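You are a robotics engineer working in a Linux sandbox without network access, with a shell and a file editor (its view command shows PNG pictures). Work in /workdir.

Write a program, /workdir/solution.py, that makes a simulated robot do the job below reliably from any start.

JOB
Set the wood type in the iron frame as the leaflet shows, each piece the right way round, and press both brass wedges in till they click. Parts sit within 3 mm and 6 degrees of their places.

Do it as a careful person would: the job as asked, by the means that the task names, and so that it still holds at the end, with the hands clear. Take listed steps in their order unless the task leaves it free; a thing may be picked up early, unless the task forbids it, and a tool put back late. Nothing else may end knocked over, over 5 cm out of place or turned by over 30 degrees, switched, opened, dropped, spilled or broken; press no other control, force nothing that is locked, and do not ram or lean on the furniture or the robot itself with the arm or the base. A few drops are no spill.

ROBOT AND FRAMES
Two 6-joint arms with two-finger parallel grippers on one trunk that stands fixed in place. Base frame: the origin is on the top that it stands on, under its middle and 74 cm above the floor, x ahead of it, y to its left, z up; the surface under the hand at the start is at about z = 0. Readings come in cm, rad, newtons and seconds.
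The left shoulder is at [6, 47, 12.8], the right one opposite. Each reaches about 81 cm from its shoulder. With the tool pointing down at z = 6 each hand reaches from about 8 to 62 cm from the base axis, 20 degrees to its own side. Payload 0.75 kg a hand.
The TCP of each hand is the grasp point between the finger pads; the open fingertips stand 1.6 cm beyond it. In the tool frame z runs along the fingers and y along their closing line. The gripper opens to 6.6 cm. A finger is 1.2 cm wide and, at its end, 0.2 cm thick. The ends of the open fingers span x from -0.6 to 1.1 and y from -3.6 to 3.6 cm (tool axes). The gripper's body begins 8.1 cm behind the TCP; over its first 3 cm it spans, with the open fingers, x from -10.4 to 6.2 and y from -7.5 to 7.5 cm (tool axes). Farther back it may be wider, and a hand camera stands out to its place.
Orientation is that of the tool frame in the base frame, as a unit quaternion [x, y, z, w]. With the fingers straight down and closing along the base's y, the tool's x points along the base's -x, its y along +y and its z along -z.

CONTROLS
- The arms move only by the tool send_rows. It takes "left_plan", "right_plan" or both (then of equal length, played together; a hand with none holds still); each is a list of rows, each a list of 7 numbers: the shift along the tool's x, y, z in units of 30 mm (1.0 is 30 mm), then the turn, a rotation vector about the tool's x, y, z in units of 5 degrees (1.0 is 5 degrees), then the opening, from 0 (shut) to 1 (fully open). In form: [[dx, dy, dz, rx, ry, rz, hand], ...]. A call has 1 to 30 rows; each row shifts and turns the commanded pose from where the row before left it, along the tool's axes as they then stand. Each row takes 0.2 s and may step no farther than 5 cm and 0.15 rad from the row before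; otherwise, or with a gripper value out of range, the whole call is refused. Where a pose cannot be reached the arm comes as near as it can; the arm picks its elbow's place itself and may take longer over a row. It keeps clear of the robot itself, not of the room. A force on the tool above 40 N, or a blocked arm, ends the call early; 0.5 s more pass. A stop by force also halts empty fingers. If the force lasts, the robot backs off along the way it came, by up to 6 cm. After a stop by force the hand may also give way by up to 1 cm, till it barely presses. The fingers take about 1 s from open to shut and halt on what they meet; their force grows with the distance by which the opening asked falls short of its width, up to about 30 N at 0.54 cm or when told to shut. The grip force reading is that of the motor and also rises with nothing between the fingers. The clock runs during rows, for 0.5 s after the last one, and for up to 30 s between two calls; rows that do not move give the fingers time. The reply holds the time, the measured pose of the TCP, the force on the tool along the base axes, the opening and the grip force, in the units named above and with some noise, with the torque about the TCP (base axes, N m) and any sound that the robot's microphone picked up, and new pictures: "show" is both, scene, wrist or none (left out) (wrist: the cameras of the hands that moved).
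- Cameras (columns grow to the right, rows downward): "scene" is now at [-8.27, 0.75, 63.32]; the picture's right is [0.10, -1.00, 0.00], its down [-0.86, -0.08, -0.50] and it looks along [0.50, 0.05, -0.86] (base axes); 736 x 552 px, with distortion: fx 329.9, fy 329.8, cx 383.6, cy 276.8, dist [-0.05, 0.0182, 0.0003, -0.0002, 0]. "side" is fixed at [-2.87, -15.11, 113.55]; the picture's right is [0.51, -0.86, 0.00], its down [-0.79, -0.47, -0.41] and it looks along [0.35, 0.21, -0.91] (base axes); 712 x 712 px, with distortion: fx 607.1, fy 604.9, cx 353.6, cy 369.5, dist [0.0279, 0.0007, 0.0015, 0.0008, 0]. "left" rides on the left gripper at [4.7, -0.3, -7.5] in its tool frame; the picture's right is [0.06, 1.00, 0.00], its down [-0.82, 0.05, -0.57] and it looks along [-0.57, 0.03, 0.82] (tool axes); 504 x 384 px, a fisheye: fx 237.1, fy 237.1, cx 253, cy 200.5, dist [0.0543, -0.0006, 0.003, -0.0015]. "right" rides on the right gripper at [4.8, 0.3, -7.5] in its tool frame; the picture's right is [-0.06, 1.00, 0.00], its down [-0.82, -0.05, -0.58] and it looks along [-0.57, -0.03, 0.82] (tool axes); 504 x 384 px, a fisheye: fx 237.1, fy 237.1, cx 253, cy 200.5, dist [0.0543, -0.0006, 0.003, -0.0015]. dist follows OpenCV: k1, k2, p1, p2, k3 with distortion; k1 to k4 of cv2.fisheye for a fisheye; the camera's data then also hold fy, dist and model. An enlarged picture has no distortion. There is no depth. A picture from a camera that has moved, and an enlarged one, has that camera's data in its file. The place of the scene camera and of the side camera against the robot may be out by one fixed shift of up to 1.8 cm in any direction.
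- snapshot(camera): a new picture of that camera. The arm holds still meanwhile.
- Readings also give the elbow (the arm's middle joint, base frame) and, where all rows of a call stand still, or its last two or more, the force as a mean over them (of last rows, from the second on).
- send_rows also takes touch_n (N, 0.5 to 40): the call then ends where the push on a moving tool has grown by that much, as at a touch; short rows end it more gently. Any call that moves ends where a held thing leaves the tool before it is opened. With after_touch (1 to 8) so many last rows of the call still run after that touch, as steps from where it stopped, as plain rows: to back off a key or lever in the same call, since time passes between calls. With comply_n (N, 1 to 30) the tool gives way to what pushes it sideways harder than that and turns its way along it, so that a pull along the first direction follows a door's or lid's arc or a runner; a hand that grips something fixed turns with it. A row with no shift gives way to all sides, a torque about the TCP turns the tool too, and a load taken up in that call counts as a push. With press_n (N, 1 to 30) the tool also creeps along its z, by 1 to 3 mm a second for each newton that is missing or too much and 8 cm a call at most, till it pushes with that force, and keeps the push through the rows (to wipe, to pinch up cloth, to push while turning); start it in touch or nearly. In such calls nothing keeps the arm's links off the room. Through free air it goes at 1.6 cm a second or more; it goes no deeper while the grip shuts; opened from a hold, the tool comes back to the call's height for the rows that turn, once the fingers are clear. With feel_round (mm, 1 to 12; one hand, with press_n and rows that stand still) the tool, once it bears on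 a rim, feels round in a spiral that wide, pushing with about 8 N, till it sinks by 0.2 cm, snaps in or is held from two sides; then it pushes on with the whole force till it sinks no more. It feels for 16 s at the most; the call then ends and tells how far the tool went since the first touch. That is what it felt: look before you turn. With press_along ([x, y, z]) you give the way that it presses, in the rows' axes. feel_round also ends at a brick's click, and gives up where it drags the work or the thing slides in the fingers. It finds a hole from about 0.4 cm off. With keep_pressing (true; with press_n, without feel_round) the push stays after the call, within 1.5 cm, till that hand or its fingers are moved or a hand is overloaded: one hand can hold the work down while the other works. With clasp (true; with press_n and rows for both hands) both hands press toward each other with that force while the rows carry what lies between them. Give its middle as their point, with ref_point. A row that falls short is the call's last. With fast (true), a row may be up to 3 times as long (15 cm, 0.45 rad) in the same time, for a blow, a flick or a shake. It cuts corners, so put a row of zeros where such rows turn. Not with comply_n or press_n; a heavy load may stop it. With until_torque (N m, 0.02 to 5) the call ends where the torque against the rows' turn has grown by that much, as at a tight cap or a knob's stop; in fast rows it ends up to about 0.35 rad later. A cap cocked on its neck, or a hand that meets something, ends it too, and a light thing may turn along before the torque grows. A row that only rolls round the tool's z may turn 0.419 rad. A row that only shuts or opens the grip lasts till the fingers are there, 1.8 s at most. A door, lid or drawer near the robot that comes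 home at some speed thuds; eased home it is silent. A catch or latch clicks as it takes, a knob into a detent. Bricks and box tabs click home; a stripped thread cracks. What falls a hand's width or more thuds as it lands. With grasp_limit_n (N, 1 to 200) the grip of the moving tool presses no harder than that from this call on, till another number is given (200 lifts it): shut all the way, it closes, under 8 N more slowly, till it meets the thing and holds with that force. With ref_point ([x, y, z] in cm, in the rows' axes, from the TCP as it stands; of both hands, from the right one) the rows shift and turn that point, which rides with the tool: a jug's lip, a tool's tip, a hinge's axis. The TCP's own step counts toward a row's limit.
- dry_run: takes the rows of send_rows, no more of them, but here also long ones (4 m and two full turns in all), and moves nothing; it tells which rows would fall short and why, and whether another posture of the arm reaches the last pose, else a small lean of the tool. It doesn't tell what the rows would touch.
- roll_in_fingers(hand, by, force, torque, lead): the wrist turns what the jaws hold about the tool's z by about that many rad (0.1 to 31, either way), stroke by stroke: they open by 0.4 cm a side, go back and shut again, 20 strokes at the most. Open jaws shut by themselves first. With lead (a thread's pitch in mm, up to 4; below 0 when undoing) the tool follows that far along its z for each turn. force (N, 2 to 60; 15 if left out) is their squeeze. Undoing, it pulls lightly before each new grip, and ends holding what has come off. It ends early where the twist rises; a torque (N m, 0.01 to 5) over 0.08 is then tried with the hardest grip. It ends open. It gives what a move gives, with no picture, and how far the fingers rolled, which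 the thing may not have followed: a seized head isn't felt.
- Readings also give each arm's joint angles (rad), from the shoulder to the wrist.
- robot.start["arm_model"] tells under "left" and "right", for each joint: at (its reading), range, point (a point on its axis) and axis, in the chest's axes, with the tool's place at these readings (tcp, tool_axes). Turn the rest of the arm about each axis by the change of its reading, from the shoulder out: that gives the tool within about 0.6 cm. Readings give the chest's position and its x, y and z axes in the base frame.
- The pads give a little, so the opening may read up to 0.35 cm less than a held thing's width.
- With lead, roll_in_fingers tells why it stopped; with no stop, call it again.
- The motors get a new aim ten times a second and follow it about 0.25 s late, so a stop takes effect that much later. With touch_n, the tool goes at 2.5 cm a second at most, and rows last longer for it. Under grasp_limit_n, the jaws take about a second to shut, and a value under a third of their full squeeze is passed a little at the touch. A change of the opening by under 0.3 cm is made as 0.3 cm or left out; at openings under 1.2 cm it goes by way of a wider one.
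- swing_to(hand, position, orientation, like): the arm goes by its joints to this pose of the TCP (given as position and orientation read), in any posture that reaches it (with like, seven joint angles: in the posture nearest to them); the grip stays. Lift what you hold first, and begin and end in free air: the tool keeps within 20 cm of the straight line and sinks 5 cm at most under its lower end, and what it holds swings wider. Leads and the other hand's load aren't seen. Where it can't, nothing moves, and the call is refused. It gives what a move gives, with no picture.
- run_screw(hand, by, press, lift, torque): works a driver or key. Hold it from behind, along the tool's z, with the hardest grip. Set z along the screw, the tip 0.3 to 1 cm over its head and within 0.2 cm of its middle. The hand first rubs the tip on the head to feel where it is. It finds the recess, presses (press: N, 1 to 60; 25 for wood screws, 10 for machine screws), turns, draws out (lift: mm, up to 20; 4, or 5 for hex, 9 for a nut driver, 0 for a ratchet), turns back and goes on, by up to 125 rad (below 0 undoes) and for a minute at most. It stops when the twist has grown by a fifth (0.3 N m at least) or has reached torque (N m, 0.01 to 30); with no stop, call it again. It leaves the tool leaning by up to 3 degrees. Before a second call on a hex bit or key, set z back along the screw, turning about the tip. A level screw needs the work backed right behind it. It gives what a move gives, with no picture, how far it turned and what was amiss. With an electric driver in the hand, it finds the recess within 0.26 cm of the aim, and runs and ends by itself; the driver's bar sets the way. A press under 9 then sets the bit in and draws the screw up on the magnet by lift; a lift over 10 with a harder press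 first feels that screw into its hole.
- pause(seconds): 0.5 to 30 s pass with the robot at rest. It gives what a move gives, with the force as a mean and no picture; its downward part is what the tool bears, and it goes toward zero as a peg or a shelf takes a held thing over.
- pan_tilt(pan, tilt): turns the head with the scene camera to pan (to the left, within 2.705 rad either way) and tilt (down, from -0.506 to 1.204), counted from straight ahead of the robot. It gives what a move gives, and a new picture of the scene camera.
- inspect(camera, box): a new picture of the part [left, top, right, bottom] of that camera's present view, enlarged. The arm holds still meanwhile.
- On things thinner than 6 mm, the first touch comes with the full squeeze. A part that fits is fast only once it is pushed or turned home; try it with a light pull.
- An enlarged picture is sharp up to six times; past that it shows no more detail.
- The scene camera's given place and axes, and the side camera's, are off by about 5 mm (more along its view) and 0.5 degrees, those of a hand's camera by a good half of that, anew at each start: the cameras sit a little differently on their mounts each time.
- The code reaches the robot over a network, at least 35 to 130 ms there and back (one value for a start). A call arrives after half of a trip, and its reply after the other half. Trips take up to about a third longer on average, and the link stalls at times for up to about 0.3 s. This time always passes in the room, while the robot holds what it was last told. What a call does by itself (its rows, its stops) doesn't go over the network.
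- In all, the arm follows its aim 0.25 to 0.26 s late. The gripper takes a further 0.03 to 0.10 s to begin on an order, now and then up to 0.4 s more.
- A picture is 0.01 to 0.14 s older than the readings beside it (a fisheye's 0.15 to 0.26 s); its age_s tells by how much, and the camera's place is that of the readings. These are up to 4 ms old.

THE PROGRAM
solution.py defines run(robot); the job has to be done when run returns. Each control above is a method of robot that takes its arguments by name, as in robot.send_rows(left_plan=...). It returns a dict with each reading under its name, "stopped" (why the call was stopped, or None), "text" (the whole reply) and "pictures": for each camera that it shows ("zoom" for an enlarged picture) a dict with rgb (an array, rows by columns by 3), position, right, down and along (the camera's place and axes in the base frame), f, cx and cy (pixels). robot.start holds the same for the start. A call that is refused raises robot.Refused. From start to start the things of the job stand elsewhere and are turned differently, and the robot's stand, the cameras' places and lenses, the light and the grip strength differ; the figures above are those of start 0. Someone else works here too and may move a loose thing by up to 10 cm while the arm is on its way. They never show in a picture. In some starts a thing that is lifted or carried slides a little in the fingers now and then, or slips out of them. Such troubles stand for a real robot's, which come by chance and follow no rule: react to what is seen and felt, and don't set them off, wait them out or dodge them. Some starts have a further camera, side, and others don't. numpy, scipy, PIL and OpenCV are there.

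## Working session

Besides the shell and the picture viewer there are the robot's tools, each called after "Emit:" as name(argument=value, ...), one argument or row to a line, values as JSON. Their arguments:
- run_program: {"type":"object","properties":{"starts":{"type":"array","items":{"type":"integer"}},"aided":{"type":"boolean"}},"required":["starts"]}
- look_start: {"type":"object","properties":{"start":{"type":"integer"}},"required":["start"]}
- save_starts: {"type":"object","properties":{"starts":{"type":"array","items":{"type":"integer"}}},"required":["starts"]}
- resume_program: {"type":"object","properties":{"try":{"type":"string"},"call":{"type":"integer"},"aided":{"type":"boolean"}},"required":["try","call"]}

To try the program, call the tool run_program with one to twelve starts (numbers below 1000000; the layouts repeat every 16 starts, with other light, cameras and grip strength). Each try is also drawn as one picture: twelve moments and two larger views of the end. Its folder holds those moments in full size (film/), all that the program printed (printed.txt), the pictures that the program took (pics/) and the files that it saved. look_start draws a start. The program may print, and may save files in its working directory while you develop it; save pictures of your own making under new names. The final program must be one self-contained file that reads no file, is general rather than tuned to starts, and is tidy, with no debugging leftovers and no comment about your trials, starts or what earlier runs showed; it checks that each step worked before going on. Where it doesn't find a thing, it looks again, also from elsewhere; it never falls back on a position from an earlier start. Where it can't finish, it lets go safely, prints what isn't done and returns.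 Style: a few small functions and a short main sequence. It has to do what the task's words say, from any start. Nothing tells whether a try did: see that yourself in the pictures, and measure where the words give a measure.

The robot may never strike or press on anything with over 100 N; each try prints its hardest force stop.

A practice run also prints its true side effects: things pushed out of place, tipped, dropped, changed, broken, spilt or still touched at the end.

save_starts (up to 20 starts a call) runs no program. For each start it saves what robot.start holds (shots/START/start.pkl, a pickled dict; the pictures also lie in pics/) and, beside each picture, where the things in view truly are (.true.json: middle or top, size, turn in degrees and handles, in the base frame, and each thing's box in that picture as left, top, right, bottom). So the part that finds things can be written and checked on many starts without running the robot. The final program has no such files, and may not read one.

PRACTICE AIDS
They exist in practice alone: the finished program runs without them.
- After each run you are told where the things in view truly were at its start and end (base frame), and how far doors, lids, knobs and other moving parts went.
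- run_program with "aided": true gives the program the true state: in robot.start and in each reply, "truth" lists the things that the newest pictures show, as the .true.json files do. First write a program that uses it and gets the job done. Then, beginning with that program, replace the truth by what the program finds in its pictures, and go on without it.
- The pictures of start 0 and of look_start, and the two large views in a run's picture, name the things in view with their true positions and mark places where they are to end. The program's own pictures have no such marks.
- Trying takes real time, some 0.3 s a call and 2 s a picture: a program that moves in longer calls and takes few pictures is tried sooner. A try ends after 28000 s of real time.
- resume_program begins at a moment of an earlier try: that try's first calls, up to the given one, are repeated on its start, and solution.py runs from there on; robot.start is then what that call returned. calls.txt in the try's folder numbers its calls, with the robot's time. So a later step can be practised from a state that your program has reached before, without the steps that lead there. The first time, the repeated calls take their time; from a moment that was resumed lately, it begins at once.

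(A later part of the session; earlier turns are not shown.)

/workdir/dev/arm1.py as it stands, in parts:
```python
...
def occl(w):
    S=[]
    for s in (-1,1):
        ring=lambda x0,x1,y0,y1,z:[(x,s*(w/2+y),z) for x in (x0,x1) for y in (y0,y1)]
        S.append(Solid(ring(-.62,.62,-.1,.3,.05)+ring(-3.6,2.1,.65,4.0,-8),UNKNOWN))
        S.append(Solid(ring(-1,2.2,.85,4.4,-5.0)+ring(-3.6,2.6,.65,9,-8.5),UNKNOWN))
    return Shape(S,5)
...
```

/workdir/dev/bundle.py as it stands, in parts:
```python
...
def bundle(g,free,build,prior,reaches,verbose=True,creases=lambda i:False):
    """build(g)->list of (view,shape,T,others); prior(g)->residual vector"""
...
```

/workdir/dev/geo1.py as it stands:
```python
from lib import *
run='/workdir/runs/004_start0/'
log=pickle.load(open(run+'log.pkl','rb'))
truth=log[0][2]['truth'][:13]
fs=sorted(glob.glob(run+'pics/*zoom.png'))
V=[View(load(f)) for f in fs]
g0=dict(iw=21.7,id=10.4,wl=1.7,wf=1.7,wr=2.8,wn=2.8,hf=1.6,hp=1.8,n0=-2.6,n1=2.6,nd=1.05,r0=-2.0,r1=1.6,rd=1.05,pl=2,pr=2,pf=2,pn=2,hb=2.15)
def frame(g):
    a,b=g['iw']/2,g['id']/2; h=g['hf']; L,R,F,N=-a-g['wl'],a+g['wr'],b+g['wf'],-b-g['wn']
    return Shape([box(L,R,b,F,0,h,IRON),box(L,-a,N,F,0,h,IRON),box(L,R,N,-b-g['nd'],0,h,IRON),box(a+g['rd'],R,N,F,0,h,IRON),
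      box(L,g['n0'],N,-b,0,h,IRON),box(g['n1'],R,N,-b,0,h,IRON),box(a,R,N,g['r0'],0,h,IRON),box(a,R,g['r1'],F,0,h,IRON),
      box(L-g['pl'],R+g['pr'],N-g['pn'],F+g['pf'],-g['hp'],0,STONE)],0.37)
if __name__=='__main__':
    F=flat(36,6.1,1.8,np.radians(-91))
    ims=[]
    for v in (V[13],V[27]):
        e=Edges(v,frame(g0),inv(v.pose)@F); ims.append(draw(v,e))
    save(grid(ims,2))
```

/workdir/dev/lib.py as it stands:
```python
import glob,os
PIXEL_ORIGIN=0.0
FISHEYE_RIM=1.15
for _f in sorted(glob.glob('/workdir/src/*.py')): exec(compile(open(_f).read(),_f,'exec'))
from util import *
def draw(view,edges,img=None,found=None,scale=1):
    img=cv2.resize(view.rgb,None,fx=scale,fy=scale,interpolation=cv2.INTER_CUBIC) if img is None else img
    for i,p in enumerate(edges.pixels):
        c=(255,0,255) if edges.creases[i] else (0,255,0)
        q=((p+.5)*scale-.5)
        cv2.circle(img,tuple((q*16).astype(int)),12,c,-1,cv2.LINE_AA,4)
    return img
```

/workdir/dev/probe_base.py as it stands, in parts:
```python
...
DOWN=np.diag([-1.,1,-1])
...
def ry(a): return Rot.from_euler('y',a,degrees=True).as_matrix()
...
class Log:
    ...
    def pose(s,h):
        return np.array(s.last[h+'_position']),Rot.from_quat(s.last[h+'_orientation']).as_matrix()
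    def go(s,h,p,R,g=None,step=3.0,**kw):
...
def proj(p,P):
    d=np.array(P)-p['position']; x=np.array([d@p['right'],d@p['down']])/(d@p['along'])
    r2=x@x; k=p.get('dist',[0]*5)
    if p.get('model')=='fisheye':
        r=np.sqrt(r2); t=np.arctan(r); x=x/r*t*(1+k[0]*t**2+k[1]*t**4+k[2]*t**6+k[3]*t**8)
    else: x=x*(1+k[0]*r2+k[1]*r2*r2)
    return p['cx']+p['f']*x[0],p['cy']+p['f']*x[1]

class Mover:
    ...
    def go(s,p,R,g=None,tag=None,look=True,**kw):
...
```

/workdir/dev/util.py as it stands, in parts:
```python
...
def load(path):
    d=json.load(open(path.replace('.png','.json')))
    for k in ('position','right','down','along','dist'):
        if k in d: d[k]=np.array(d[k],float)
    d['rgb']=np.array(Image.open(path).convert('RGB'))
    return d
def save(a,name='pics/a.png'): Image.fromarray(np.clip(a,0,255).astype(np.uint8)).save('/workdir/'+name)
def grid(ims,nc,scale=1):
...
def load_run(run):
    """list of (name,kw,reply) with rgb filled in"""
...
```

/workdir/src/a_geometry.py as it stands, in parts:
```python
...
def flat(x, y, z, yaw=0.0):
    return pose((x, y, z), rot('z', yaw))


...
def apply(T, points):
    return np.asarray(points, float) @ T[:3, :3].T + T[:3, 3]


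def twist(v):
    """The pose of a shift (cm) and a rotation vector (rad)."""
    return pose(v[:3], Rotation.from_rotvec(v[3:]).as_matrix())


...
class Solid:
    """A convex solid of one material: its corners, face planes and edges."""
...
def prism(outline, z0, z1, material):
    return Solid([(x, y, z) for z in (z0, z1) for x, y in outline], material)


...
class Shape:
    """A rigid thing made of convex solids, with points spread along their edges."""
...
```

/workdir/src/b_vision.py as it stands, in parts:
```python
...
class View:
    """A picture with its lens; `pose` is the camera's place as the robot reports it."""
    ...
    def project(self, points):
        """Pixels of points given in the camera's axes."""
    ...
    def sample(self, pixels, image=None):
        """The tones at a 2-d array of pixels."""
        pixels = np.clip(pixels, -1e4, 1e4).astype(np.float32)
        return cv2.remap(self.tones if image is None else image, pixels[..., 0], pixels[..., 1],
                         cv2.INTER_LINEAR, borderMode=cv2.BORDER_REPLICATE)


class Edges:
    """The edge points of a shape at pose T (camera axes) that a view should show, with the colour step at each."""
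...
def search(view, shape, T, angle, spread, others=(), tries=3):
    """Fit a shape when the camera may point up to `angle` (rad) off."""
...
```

```bash
cd /workdir/dev; cat > geo3.py <<'E'
from arm1 import *
from bundle import bundle
from functools import lru_cache
O=[o for o in pickle.load(open('arm2.pkl','rb')) if o['share']>0.8 and o['w']>3 and np.linalg.norm(o['true'][:2,3]-F[:2,3])<17]
print(len(O))
g=dict(G)
V=[View(load(o['file'])) for o in O]
for i in range(len(O)):
    for j in range(6): g[i,j]=0.
@lru_cache(None)
def fr(vals): return frame(dict(zip(G,vals)))
OC=[[(occl(o['w']),o['o'])] for o in O]
def build(g):
    s=fr(tuple(g[k] for k in G))
    return [(V[i],s,o['T']@twist(np.array([g[i,j] for j in range(6)])),OC[i]) for i,o in enumerate(O)]
def prior(g): return np.array([(g['pl']+g['pr']+g['wl']+g['wr']+g['iw']-29.40)/0.001])
bundle(g,list(g),build,prior,[3,2,2,2],creases=lambda i:True)
print({k:round(float(g[k]),3) for k in G})
E
time python geo3.py
cat > geo4.py <<'E'
from arm1 import *
log=load_run('/workdir/runs/005_start0')
truth={t['name']:t for t in log[0][2]['truth']}
ims=[]
for n,kw,d in log:
    if n=='inspect' and 'block' in kw['tag']:
        t=truth[kw['tag']]; v=View(d['pictures']['zoom']); w=t['size'][0]
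        s=Shape([box(-w/2,w/2,-2.1,2.1,0,2.1,WOOD)],0.1)
        T=inv(v.pose)@flat(*t['centre'][:2],0,np.radians(t['yaw']))
        f=search(v,s,T,0.12,[2,2,2,.06,.06,.2])
        u,vv=np.meshgrid(np.arange(-160,160)/100,-np.arange(-230,230)/100)
        im=v.sample(v.project(apply(f.pose,np.stack([u,vv,0*u+2.3],-1))),v.rgb).copy()
        for k in range(-3,4): cv2.line(im,(160+50*k,0),(160+50*k,460),(0,255,0) if k==0 else (0,120,0),1)
        for k in range(-4,5): cv2.line(im,(0,230+50*k),(320,230+50*k),(0,255,0) if k==0 else (0,120,0),1)
        print(kw['tag'],f.share); ims.append(im)
save(grid(ims,4,1.15))
E
python geo4.py
```

```text
38
3 29104 med 0.162 inl 0.82
2 29109 med 0.142 inl 0.83
2 29102 med 0.143 inl 0.83
2 29101 med 0.143 inl 0.83
{'iw': 21.523, 'id': 10.556, 'wl': 1.566, 'wf': 1.577, 'wr': 2.194, 'wn': 2.174, 'hf': 1.298, 'hp': 1.87, 'n0': -2.573, 'n1': 2.587, 'nd': 1.025, 'r0': -1.949, 'r1': 1.565, 'rd': 1.031, 'pl': 2.404, 'pr': 1.713, 'pf': 1.78, 'pn': 1.779, 'hb': 2.15}
star type block 0.9774011299435028
letter s type block 0.9080459770114943
letter k type block 0.9619565217391305
letter n type block 0.994475138121547
letter a type block 0.8191489361702128
letter h type block 0.8
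letter t type block 0.9485714285714286
heart type block 0.9766081871345029
real	0m10.775s
user	0m12.664s
sys	0m0.705s
```

View /workdir/pics/a.png

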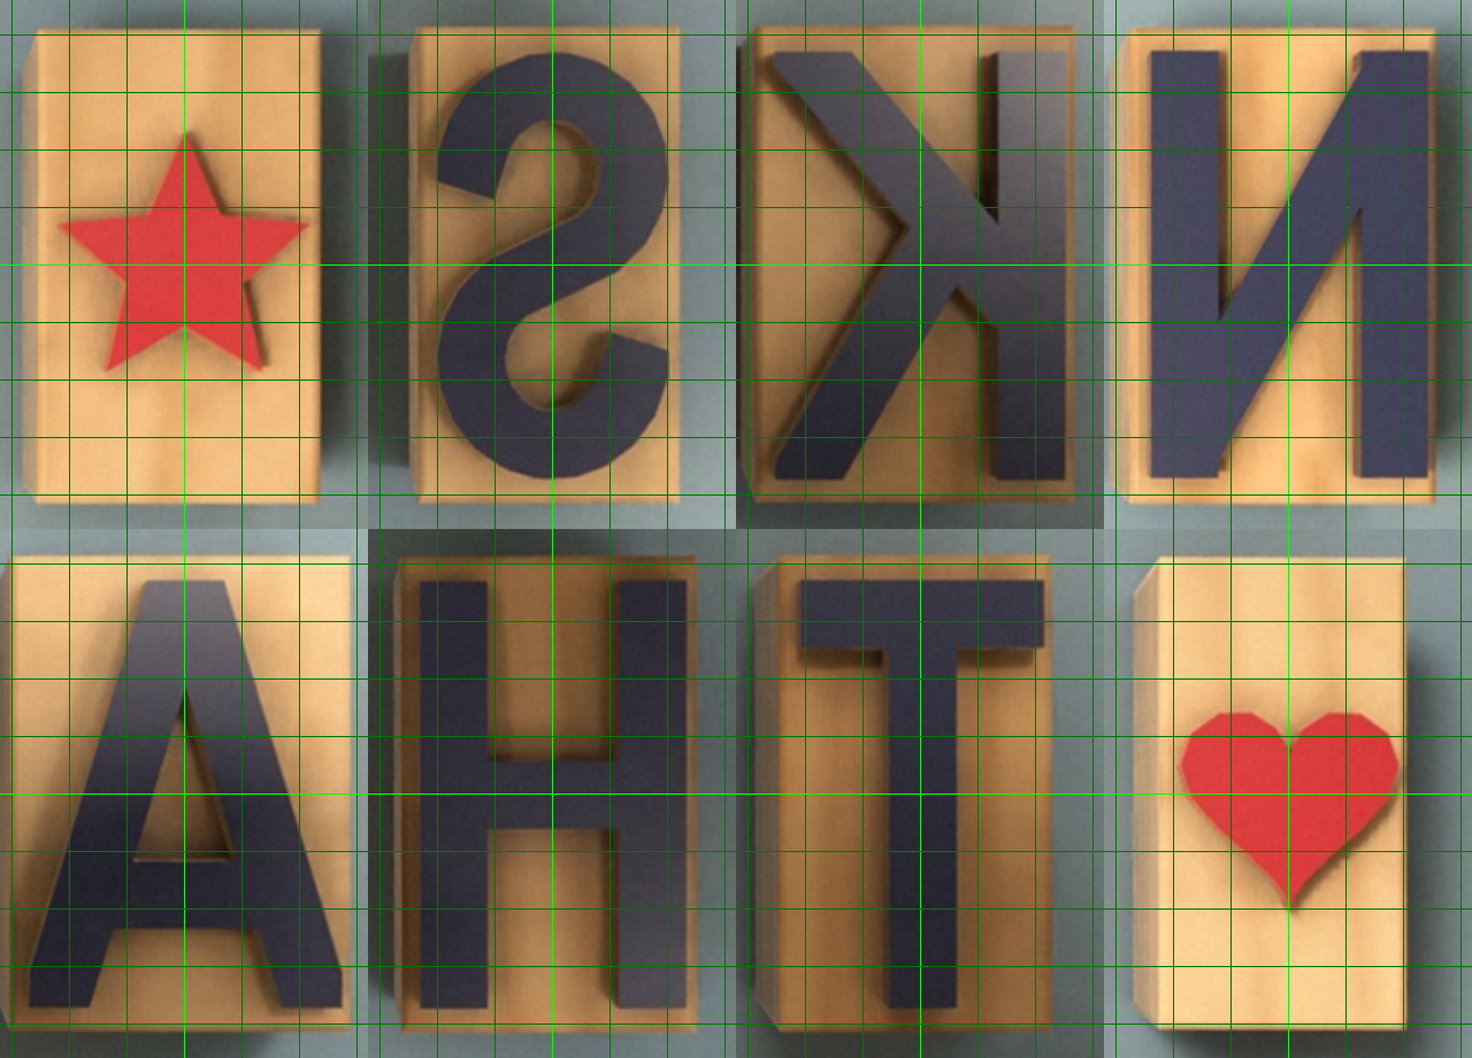

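```bash
cd /workdir/dev; cat > geo5.py <<'E'
from arm1 import *
from bundle import bundle
def bar(x0,x1,y0,y1): return [(x0,y0),(x1,y0),(x1,y1),(x0,y1)]
def mir(o,a,b): return [(a*x,b*y) for x,y in o]
So=[(-1,.73),(-.8,1.42),(-.47,1.73),(0,1.85),(.47,1.73),(.82,1.4),(1,.8),(.82,.22),(.57,-.06),(.13,-.27)]
Si=[(-.5,.57),(-.33,1.07),(-.19,1.2),(0,1.25),(.2,1.19),(.35,1.02),(.41,.78),(.3,.5),(.17,.41),(-.13,.27)]
Sq=[[So[i],So[i+1],Si[i+1],Si[i]] for i in range(9)]
pol=lambda r,a:(r*np.sin(np.radians(a)),r*np.cos(np.radians(a)))
Al=[(-.33,1.85),(.27,1.85),(-.82,-1.85),(-1.35,-1.85),(-1.35,-1.55)]
Hl=[(0,.4),(.1,.57),(.32,.7),(.6,.7),(.85,.55),(.95,.25),(.8,-.1),(0,-.93)]
GL={'star':[[(0,0),pol(.53,a-36),pol(1.16,a),pol(.53,a+36)] for a in range(0,360,72)],
's':Sq+[mir(q,-1,-1) for q in Sq],
'k':[bar(.66,1.25,-1.85,1.85),[(-1.26,1.85),(-.6,1.85),(.66,.37),(.66,-.57),(-1.26,1.75)],[(-.1,.33),(.32,-.19),(-.66,-1.85),(-1.26,-1.85),(-1.26,-1.72)]],
'n':[bar(-1.2,-.6,-1.85,1.85),bar(.6,1.2,-1.85,1.85),[(.6,1.67),(.6,.48),(-.6,-1.67),(-.6,-.48)]],
'a':[Al,mir(Al,-1,1),bar(-.7,.7,-1.17,-.58)],
'h':[bar(-1.15,-.56,-1.85,1.85),bar(.56,1.15,-1.85,1.85),bar(-.6,.6,-.3,.3)],
't':[bar(-1.05,1.05,1.26,1.85),bar(-.3,.3,-1.85,1.3)],'heart':[Hl,mir(Hl,-1,1)]}
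names=list(GL)
from functools import lru_cache
@lru_cache(None)
def block(n,w,l,hb,ht): return Shape([box(-w/2,w/2,-l/2,l/2,0,hb,WOOD)]+[prism(o,hb,ht,RED_INK if len(n)>1 else BLUE_INK) for o in GL[n]],0.1313)
@lru_cache(None)
def wedge(L,W,H,ht,wb): return Shape([Solid([(x,s*y,z-H/2) for x in (-L/2,L/2) for s in (-1,1) for y,z in ((wb/2,0),(W/2,ht),(W/2,H))],BRASS)],0.1313)
g=dict(l=4.2,hb=2.1,ht=2.33,W=1.8,H=2.2,tp=0.9,wb=0.9,L0=5.0,L1=3.4)
items=[]
logs=[load_run('/workdir/runs/'+r) for r in ('005_start0','005_start16','004_start0')]
truth={t['name']:t for t in logs[0][0][2]['truth']}
for n,t in zip(names,truth.values()): g['w'+n]=t['size'][0]
def shape(g,tag):
    if 'wedge' in tag: return wedge(g['L0' if 'long' in tag else 'L1'],g['W'],g['H'],g['tp'],g['wb'])
    n=tag.split()[1] if 'letter' in tag else tag.split()[0]
    return block(n,g['w'+n],g['l'],g['hb'],g['ht'])
for li,log in enumerate(logs):
  for n,kw,d in log:
    if n=='inspect' and ('block' in kw['tag'] or 'wedge' in kw['tag']):
        if li==1 and 'short' in kw['tag']: continue
        t=truth[kw['tag']]; v=View(d['pictures']['zoom']); s=shape(g,kw['tag']); P=flat(*t['centre'][:2],0,np.radians(t['yaw']))
        C=[P] if 'block' in kw['tag'] else [P@flat(0,0,0.9,np.radians(a+(90 if 'short' in kw['tag'] else 0)))@pose(turn=rot('x',np.pi/2)) for a in (0,180)]
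        fs=[search(v,s,inv(v.pose)@P,0.12 if li<2 else 0.025,[2,2,2,.06,.06,.06]) for P in C]
        f=max(fs,key=lambda f:f.share)
        if 'wedge' in kw['tag']: print(li,kw['tag'],[round(x.share,2) for x in fs])
        if f.share>0.6: items.append((v,kw['tag'],f.pose))
print(len(items))
for i in range(len(items)):
    for j in range(6): g[i,j]=0.
def build(g): return [(v,shape(g,tag),T@twist(np.array([g[i,j] for j in range(6)])),()) for i,(v,tag,T) in enumerate(items)]
def prior(g): return np.array([(g['L0']-5)/.001,(g['L1']-3.4)/.001]+[g[i,j]/(.5 if j<3 else .03) for i in range(len(items)) for j in range(6)])
bundle(g,list(g),build,prior,[6,4,4,3,2,2],creases=lambda i:True)
print({k:round(float(v),3) for k,v in g.items() if isinstance(k,str)})
it=build(g); ims=[]
for x in it[-10:]+it[8:13]:
    e=Edges(*x,creases=True); c=e.pixels.mean(0).astype(int); im=draw(x[0],e); im=np.pad(im,((150,150),(150,150),(0,0))); ims.append(im[c[1]:c[1]+300,c[0]:c[0]+300])
save(grid(ims,5))
E
time python geo5.py
```

```text
0 long brass wedge [np.float64(0.75), np.float64(0.68)]
0 long brass wedge [np.float64(0.55), np.float64(0.65)]
0 long brass wedge [np.float64(0.46), np.float64(0.74)]
0 long brass wedge [np.float64(0.84), np.float64(0.66)]
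0 short brass wedge [np.float64(0.73), np.float64(0.53)]
0 short brass wedge [np.float64(0.79), np.float64(0.89)]
0 short brass wedge [np.float64(0.67), np.float64(0.76)]
0 short brass wedge [np.float64(0.67), np.float64(0.8)]
1 long brass wedge [np.float64(0.65), np.float64(0.69)]
1 long brass wedge [np.float64(0.75), np.float64(0.75)]
1 long brass wedge [np.float64(0.84), np.float64(0.66)]
1 long brass wedge [np.float64(0.8), np.float64(0.7)]
2 long brass wedge [np.float64(0.95), np.float64(0.96)]
2 short brass wedge [np.float64(0.54), np.float64(0.7)]
2 long brass wedge [np.float64(0.8), np.float64(0.84)]
2 short brass wedge [np.float64(0.62), np.float64(0.84)]
44
6 13335 med 0.263 inl 0.75
4 13147 med 0.22 inl 0.77
4 13101 med 0.217 inl 0.77
3 13101 med 0.203 inl 0.78
2 13100 med 0.185 inl 0.78
2 13139 med 0.183 inl 0.78
{'l': 4.218, 'hb': 1.996, 'ht': 2.285, 'W': 1.807, 'H': 2.214, 'tp': 0.925, 'wb': 0.82, 'L0': 5.0, 'L1': 3.4, 'wstar': 2.505, 'ws': 2.289, 'wk': 2.806, 'wn': 2.725, 'wa': 3.037, 'wh': 2.628, 'wt': 2.397, 'wheart': 2.223}
real	0m22.594s
user	0m23.119s
sys	0m1.038s
```

View /workdir/pics/a.png

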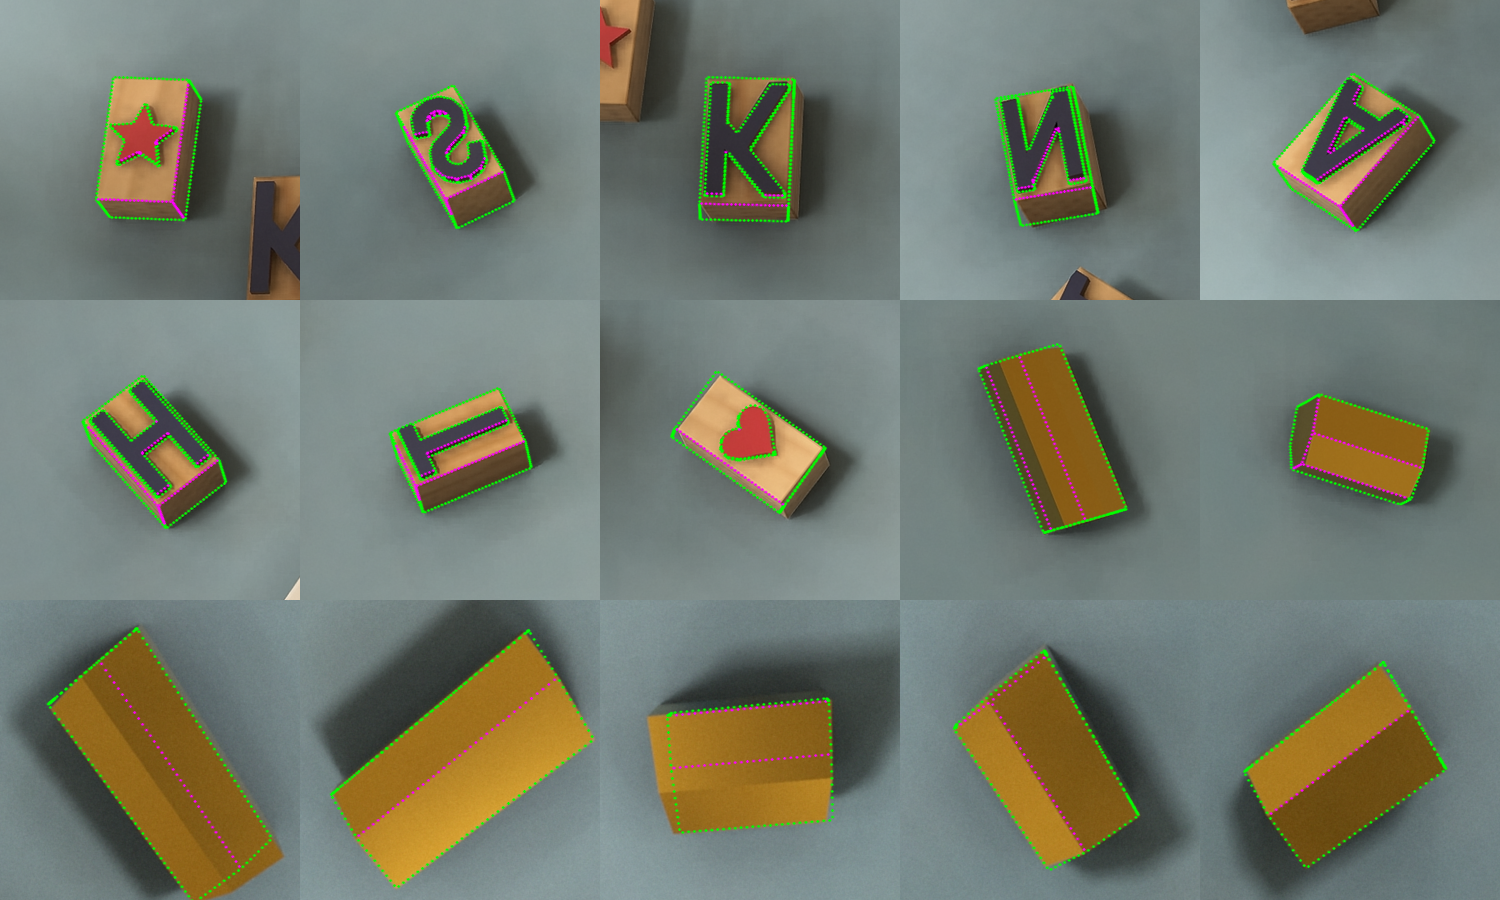

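```bash
cd /workdir
cat dev/probe_base.py > solution.py; cat >> solution.py <<'E'
def run(robot):
    L=Log(robot)
    M={h:Mover(L,h) for h in ('left','right')}
    M['left'].go([20,52,32],DOWN,look=False)
    c=np.array([57.2,-30.5,6.5])
    for P in ([42,-30,10],[44,-30,8]):
        r=M['right'].go(P,DOWN@ry(-10))
        u,v=proj(r['pictures']['right'],c); print(u,v)
        L.inspect(camera='right',box=[int(u-85),int(v-85),int(u+85),int(v+85)])
    L.save()
E
cat > dev/lay.py <<'E'
import json,numpy as np
for s in range(16):
    t={}
    for c in ['scene','side','left','right']:
        for x in json.load(open(f'/workdir/shots/{s}/pics/000_{c}.true.json'))['things']: t[(x['name'],tuple(x['centre']))]=x
    cards=[x for x in t.values() if x['name'] in('leaflet','type layout card')]
    P=[x for x in t.values() if x not in cards and 'ink' not in x['name']]
    out=[]
    for c in cards:
        a=np.radians(c['yaw']); ex=np.array([np.cos(a),np.sin(a)]); ey=np.array([-ex[1],ex[0]])
        d=[(-(np.array(p['centre'][:2])-c['centre'][:2])@ey-c['size'][1]/2,p['name']) for p in P if abs((np.array(p['centre'][:2])-c['centre'][:2])@ex)<c['size'][0]/2+5]
        m=min(d); out.append((c['centre'][:2],c['yaw'],round(m[0],1),m[1][:9]))
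    xy=np.array([p['centre'][:2] for p in P])
    print(s,len(P),out,'pole',np.linalg.norm(xy,axis=1).min().round(1),'sh',np.linalg.norm(xy-[6,47],axis=1).min().round(1),np.linalg.norm(xy-[6,-47],axis=1).min().round(1),xy.min(0),xy.max(0))
E
python dev/lay.py | sed 's/np.float64//g'
```

```text
0 13 [([64.9, 26.4], -98.0, (14.5), 'letter t '), ([63.8, -16.6], -88.0, (18.5), 'spacing s')] pole 22.9 sh 20.3 26.0 [ 15.9 -46.5] [44.9 52.8]
1 13 [([56.8, 18.1], -93.0, (6.2), 'letter a '), ([58.8, -30.1], -95.0, (13.3), 'spacing s')] pole 9.0 sh 26.8 22.6 [  9. -63.] [42.4 35.6]
2 13 [([65.0, 20.2], -100.0, (5.2), 'letter s '), ([64.6, -29.4], -94.0, (7.2), 'short bra')] pole 20.0 sh 20.2 21.2 [ 16.2 -51.2] [49.3 39.8]
3 13 [([55.3, 19.9], -100.0, (7.7), 'letter a '), ([54.3, -24.2], -93.0, (6.4), 'letter t ')] pole 10.7 sh 18.0 23.5 [  5.8 -52. ] [39.3 33.9]
4 13 [([60.4, 24.5], -81.0, (7.0), 'letter s '), ([57.4, -19.4], -89.0, (10.4), 'short bra')] pole 14.8 sh 17.3 22.3 [ 10.7 -42.2] [45.2 43. ]
5 13 [([58.7, -19.4], -85.0, (16.7), 'diamond b'), ([58.1, 22.6], -84.0, (7.5), 'letter s ')] pole 12.1 sh 24.8 16.9 [ 10.2 -49.1] [46.9 51.4]
6 13 [([62.2, 19.2], -86.0, (6.0), 'letter a '), ([58.6, -25.7], -83.0, (16.0), 'short bra')] pole 11.1 sh 23.8 21.5 [ 10.5 -51. ] [47.8 49.5]
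7 13 [([60.0, 23.8], -82.0, (5.9), 'star type'), ([61.8, -19.1], -88.0, (10.3), 'diamond b')] pole 23.1 sh 18.9 19.8 [ 14.1 -43.2] [46.4 57.7]
8 13 [([64.6, 20.4], -88.0, (4.7), 'letter t '), ([65.1, -24.9], -93.0, (9.9), 'short bra')] pole 17.5 sh 15.0 17.9 [ 11.  -51.3] [51.5 44. ]
9 13 [([65.7, 7.7], -96.0, (11.0), 'star type'), ([61.2, -35.6], -95.0, (5.1), 'short bra')] pole 17.5 sh 18.5 18.3 [ 16.4 -63.3] [47.2 31.7]
10 13 [([65.6, 30.0], -93.0, (11.0), 'letter k '), ([64.0, -14.2], -93.0, (6.7), 'short bra')] pole 16.1 sh 16.0 23.6 [ 12.  -38.9] [46.4 55. ]
11 13 [([60.5, -20.8], -91.0, (5.6), 'letter h '), ([61.4, 20.9], -85.0, (7.1), 'star type')] pole 15.5 sh 23.1 19.7 [  9.8 -51. ] [47.2 32.8]
12 13 [([57.0, 26.0], -99.0, (4.0), 'letter s '), ([60.4, -20.0], -87.0, (5.6), 'letter k ')] pole 21.0 sh 20.0 18.2 [ 15.2 -44.9] [44.1 49.1]
13 13 [([58.3, -19.8], -89.0, (4.7), 'letter k '), ([57.5, 26.1], -85.0, (16.2), 'letter n ')] pole 19.2 sh 18.2 15.2 [ 10.9 -41.8] [43.8 48. ]
14 13 [([56.6, -28.7], -89.0, (9.0), 'spacing s'), ([60.5, 13.3], -87.0, (7.6), 'letter h ')] pole 15.6 sh 14.8 14.2 [ 13.3 -54.8] [45.5 35.7]
15 13 [([65.1, -23.4], -89.0, (8.4), 'letter h '), ([64.4, 21.7], -85.0, (11.4), 'letter a ')] pole 33.5 sh 16.3 22.9 [ 16.3 -54.2] [46.7 44.3]
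```

Emit:
run_program(
  starts=[0],
)

```text
start 0: the program crashed; ended at 10 s after 9 calls; force stops 0; side effects: none; picture: runs/006_start0/film.png
truly, at the start (base frame, cm): star type block middle [16.2, 28.3, 1.2], turned -61.0 degrees; letter s type block middle [43.1, 44.9, 1.2], turned 151.0 degrees; letter k type block middle [15.9, 22.1, 1.2], turned 122.0 degrees; letter n type block middle [31.8, 52.8, 1.2], turned -43.0 degrees; letter a type block middle [26.3, 47.2, 1.2], turned 87.0 degrees; letter h type block middle [30.9, 26.8, 1.2], turned 162.0 degrees; letter t type block middle [42.9, 32.6, 1.2], turned 56.0 degrees; heart type block middle [18.0, 14.2, 1.2], turned -5.0 degrees; diamond border strip middle [25.1, -12.3, 1.2], turned -8.0 degrees; spacing stick middle [35.3, -32.7, 0.7], turned -157.0 degrees; spacing stick middle [35.8, -22.5, 0.7], turned -2.0 degrees; long brass wedge middle [31.8, -44.2, 0.9], turned -135.0 degrees; short brass wedge middle [44.9, -46.5, 0.9], turned -168.0 degrees; type layout card middle [64.9, 26.4, 10.7], turned -98.0 degrees; leaflet middle [63.8, -16.6, 13.3], turned -88.0 degrees
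truly, at the end (base frame, cm): star type block middle [16.2, 28.3, 1.2], turned -61.0 degrees; letter s type block middle [43.1, 44.9, 1.2], turned 151.0 degrees; letter k type block middle [15.9, 22.1, 1.2], turned 122.0 degrees; letter n type block middle [31.8, 52.8, 1.2], turned -43.0 degrees; letter a type block middle [26.3, 47.2, 1.2], turned 87.0 degrees; letter h type block middle [30.9, 26.8, 1.2], turned 162.0 degrees; letter t type block middle [42.9, 32.6, 1.2], turned 56.0 degrees; heart type block middle [18.0, 14.2, 1.2], turned -5.0 degrees; diamond border strip middle [25.1, -12.3, 1.2], turned -8.0 degrees; spacing stick middle [35.3, -32.7, 0.7], turned -157.0 degrees; spacing stick middle [35.8, -22.5, 0.7], turned -2.0 degrees; long brass wedge middle [31.8, -44.2, 0.9], turned -135.0 degrees; short brass wedge middle [44.9, -46.5, 0.9], turned -168.0 degrees; leaflet middle [63.8, -16.6, 13.3], turned -88.0 degrees; ink pad middle [61.5, -51.0, 0.8], turned -82.0 degrees
256.3865406700202 296.6471610250801
258.54441106493164 303.90530495438793
Traceback (most recent call last):
  File "solution.py", line 95, in run
    L.inspect(camera='right',box=[int(u-85),int(v-85),int(u+85),int(v+85)])
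    ~~~~~~~~~^^^^^^^^^^^^^^^^^^^^^^^^^^^^^^^^^^^^^^^^^^^^^^^^^^^^^^^^^^^^^^
  File "solution.py", line 27, in f
    r=getattr(s.r,name)(**kw); s.add(name,dict(kw,tag=tag),r); return r
Refused: 388 is not a number from 0 to 384
```

```bash
cd /workdir/dev; python - <<'E'
from util import *
f=glob.glob('/workdir/runs/006_start0/pics/*zoom.png')[0]
a=load(f)['rgb'][::-1,::-1]
save(cv2.resize(a,None,fx=2,fy=2,interpolation=cv2.INTER_CUBIC))
E
```

```text
(no output)
```

View /workdir/pics/a.png

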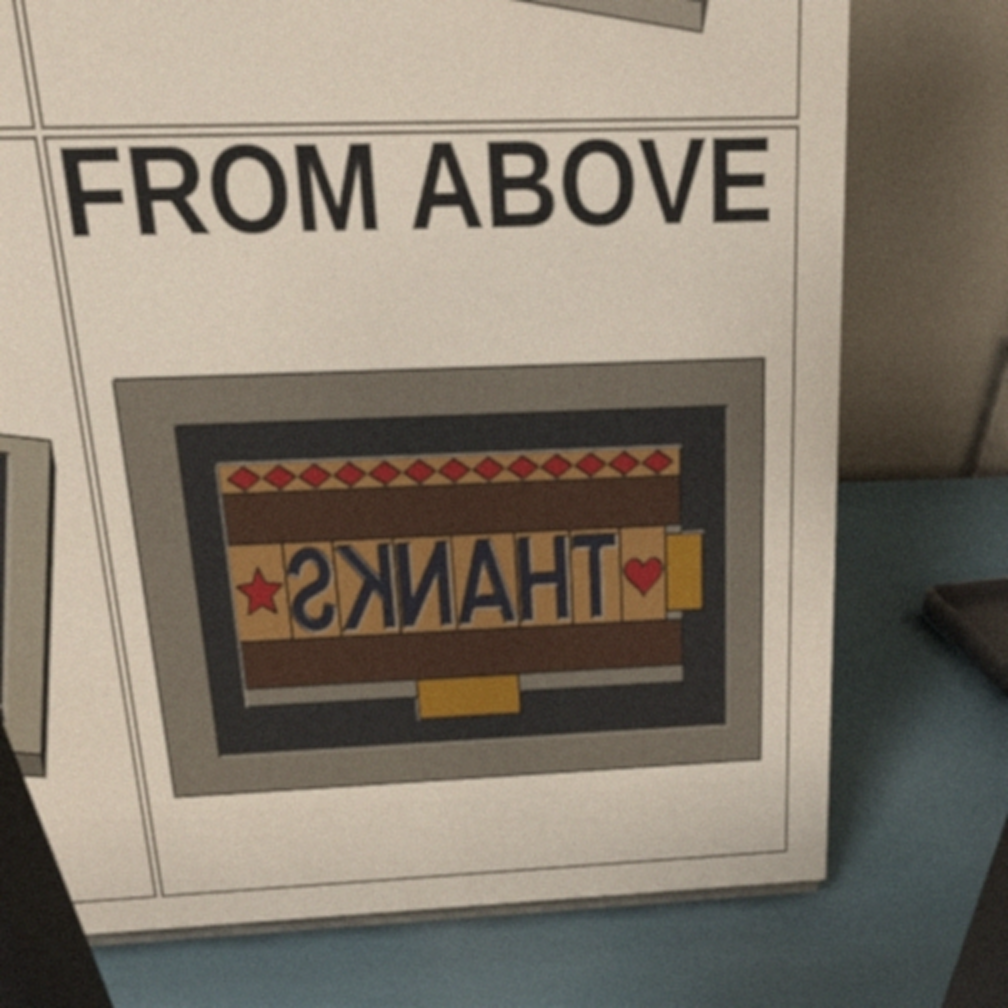

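```bash
cd /workdir/dev; python - <<'E'
from util import *
f=glob.glob('/workdir/runs/006_start0/pics/*zoom.png')[0]
a=cv2.resize(load(f)['rgb'][::-1,::-1],None,fx=2,fy=2,interpolation=cv2.INTER_CUBIC)
S=50
P=lambda x,y:((x+14.5)*S,(8-y)*S)
H=cv2.getPerspectiveTransform(np.float32([(175,425),(725,405),(724.5,723),(218.5,755)]),np.float32([P(-12.33,6.85),P(12.97,6.85),P(12.97,-7.46),P(-12.33,-7.46)]))
o=cv2.warpPerspective(a,H,(29*S,16*S),flags=cv2.INTER_CUBIC).astype(float)
o=(255*(o/200).clip(0,1)**0.7).astype(np.uint8)
for x in range(-12,13): cv2.line(o,tuple(map(int,P(x,6.2))),tuple(map(int,P(x,5.6))),(0,255,0),1)
for y in range(-7,7): cv2.line(o,tuple(map(int,P(-11.8,y))),tuple(map(int,P(-11.2,y))),(0,255,0),1)
save(o)
g=o.astype(float)
from scipy.signal import find_peaks
r=g[int((8+2.15)*S):int((8+2.25)*S)].mean((0,2)); pk,_=find_peaks(-r,prominence=6); print((pk/S-14.5).round(2))
r=g[int((8-1.78)*S):int((8-1.72)*S)].mean((0,2)); pk,_=find_peaks(-r,prominence=6); print((pk/S-14.5).round(2))
red=(g[...,0]>1.6*g[...,1])&(g[...,0]>130)
n,l,st,c=cv2.connectedComponentsWithStats(red.astype(np.uint8))
for s,cc in sorted(zip(st[1:].tolist(),c[1:].tolist())):
    if s[4]>200: print(round(cc[0]/S-14.5,2),round(8-cc[1]/S,2),s[2]/S,s[3]/S,end=' | ')
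E
```

```text
[-13.58 -12.22 -12.16 -11.62 -10.98  -9.44  -8.18  -5.86  -3.82  -3.02
  -1.1   -0.3    1.98   2.74   4.56   5.36   6.26   7.78   9.98  10.98
  12.82]
[-12.98 -12.24  -8.94  -8.2   -7.06  -5.88  -4.46  -3.08  -2.12  -0.32
   1.5    2.7    5.34   6.76   7.76   8.94  10.    12.04  12.82]
-9.45 -0.26 1.82 1.66 | -9.59 4.59 1.26 0.8 | -7.98 4.59 1.26 0.84 | -6.38 4.59 1.26 0.82 | -4.78 4.59 1.22 0.82 | -3.17 4.59 1.24 0.84 | -1.56 4.59 1.28 0.82 | 0.04 4.59 1.22 0.84 | 1.65 4.59 1.22 0.82 | 3.25 4.59 1.24 0.82 | 4.86 4.59 1.24 0.84 | 6.46 4.58 1.22 0.82 | 8.08 4.59 1.24 0.84 | 8.9 -0.24 1.8 1.52 | 9.68 4.59 1.2 0.8 | 
```

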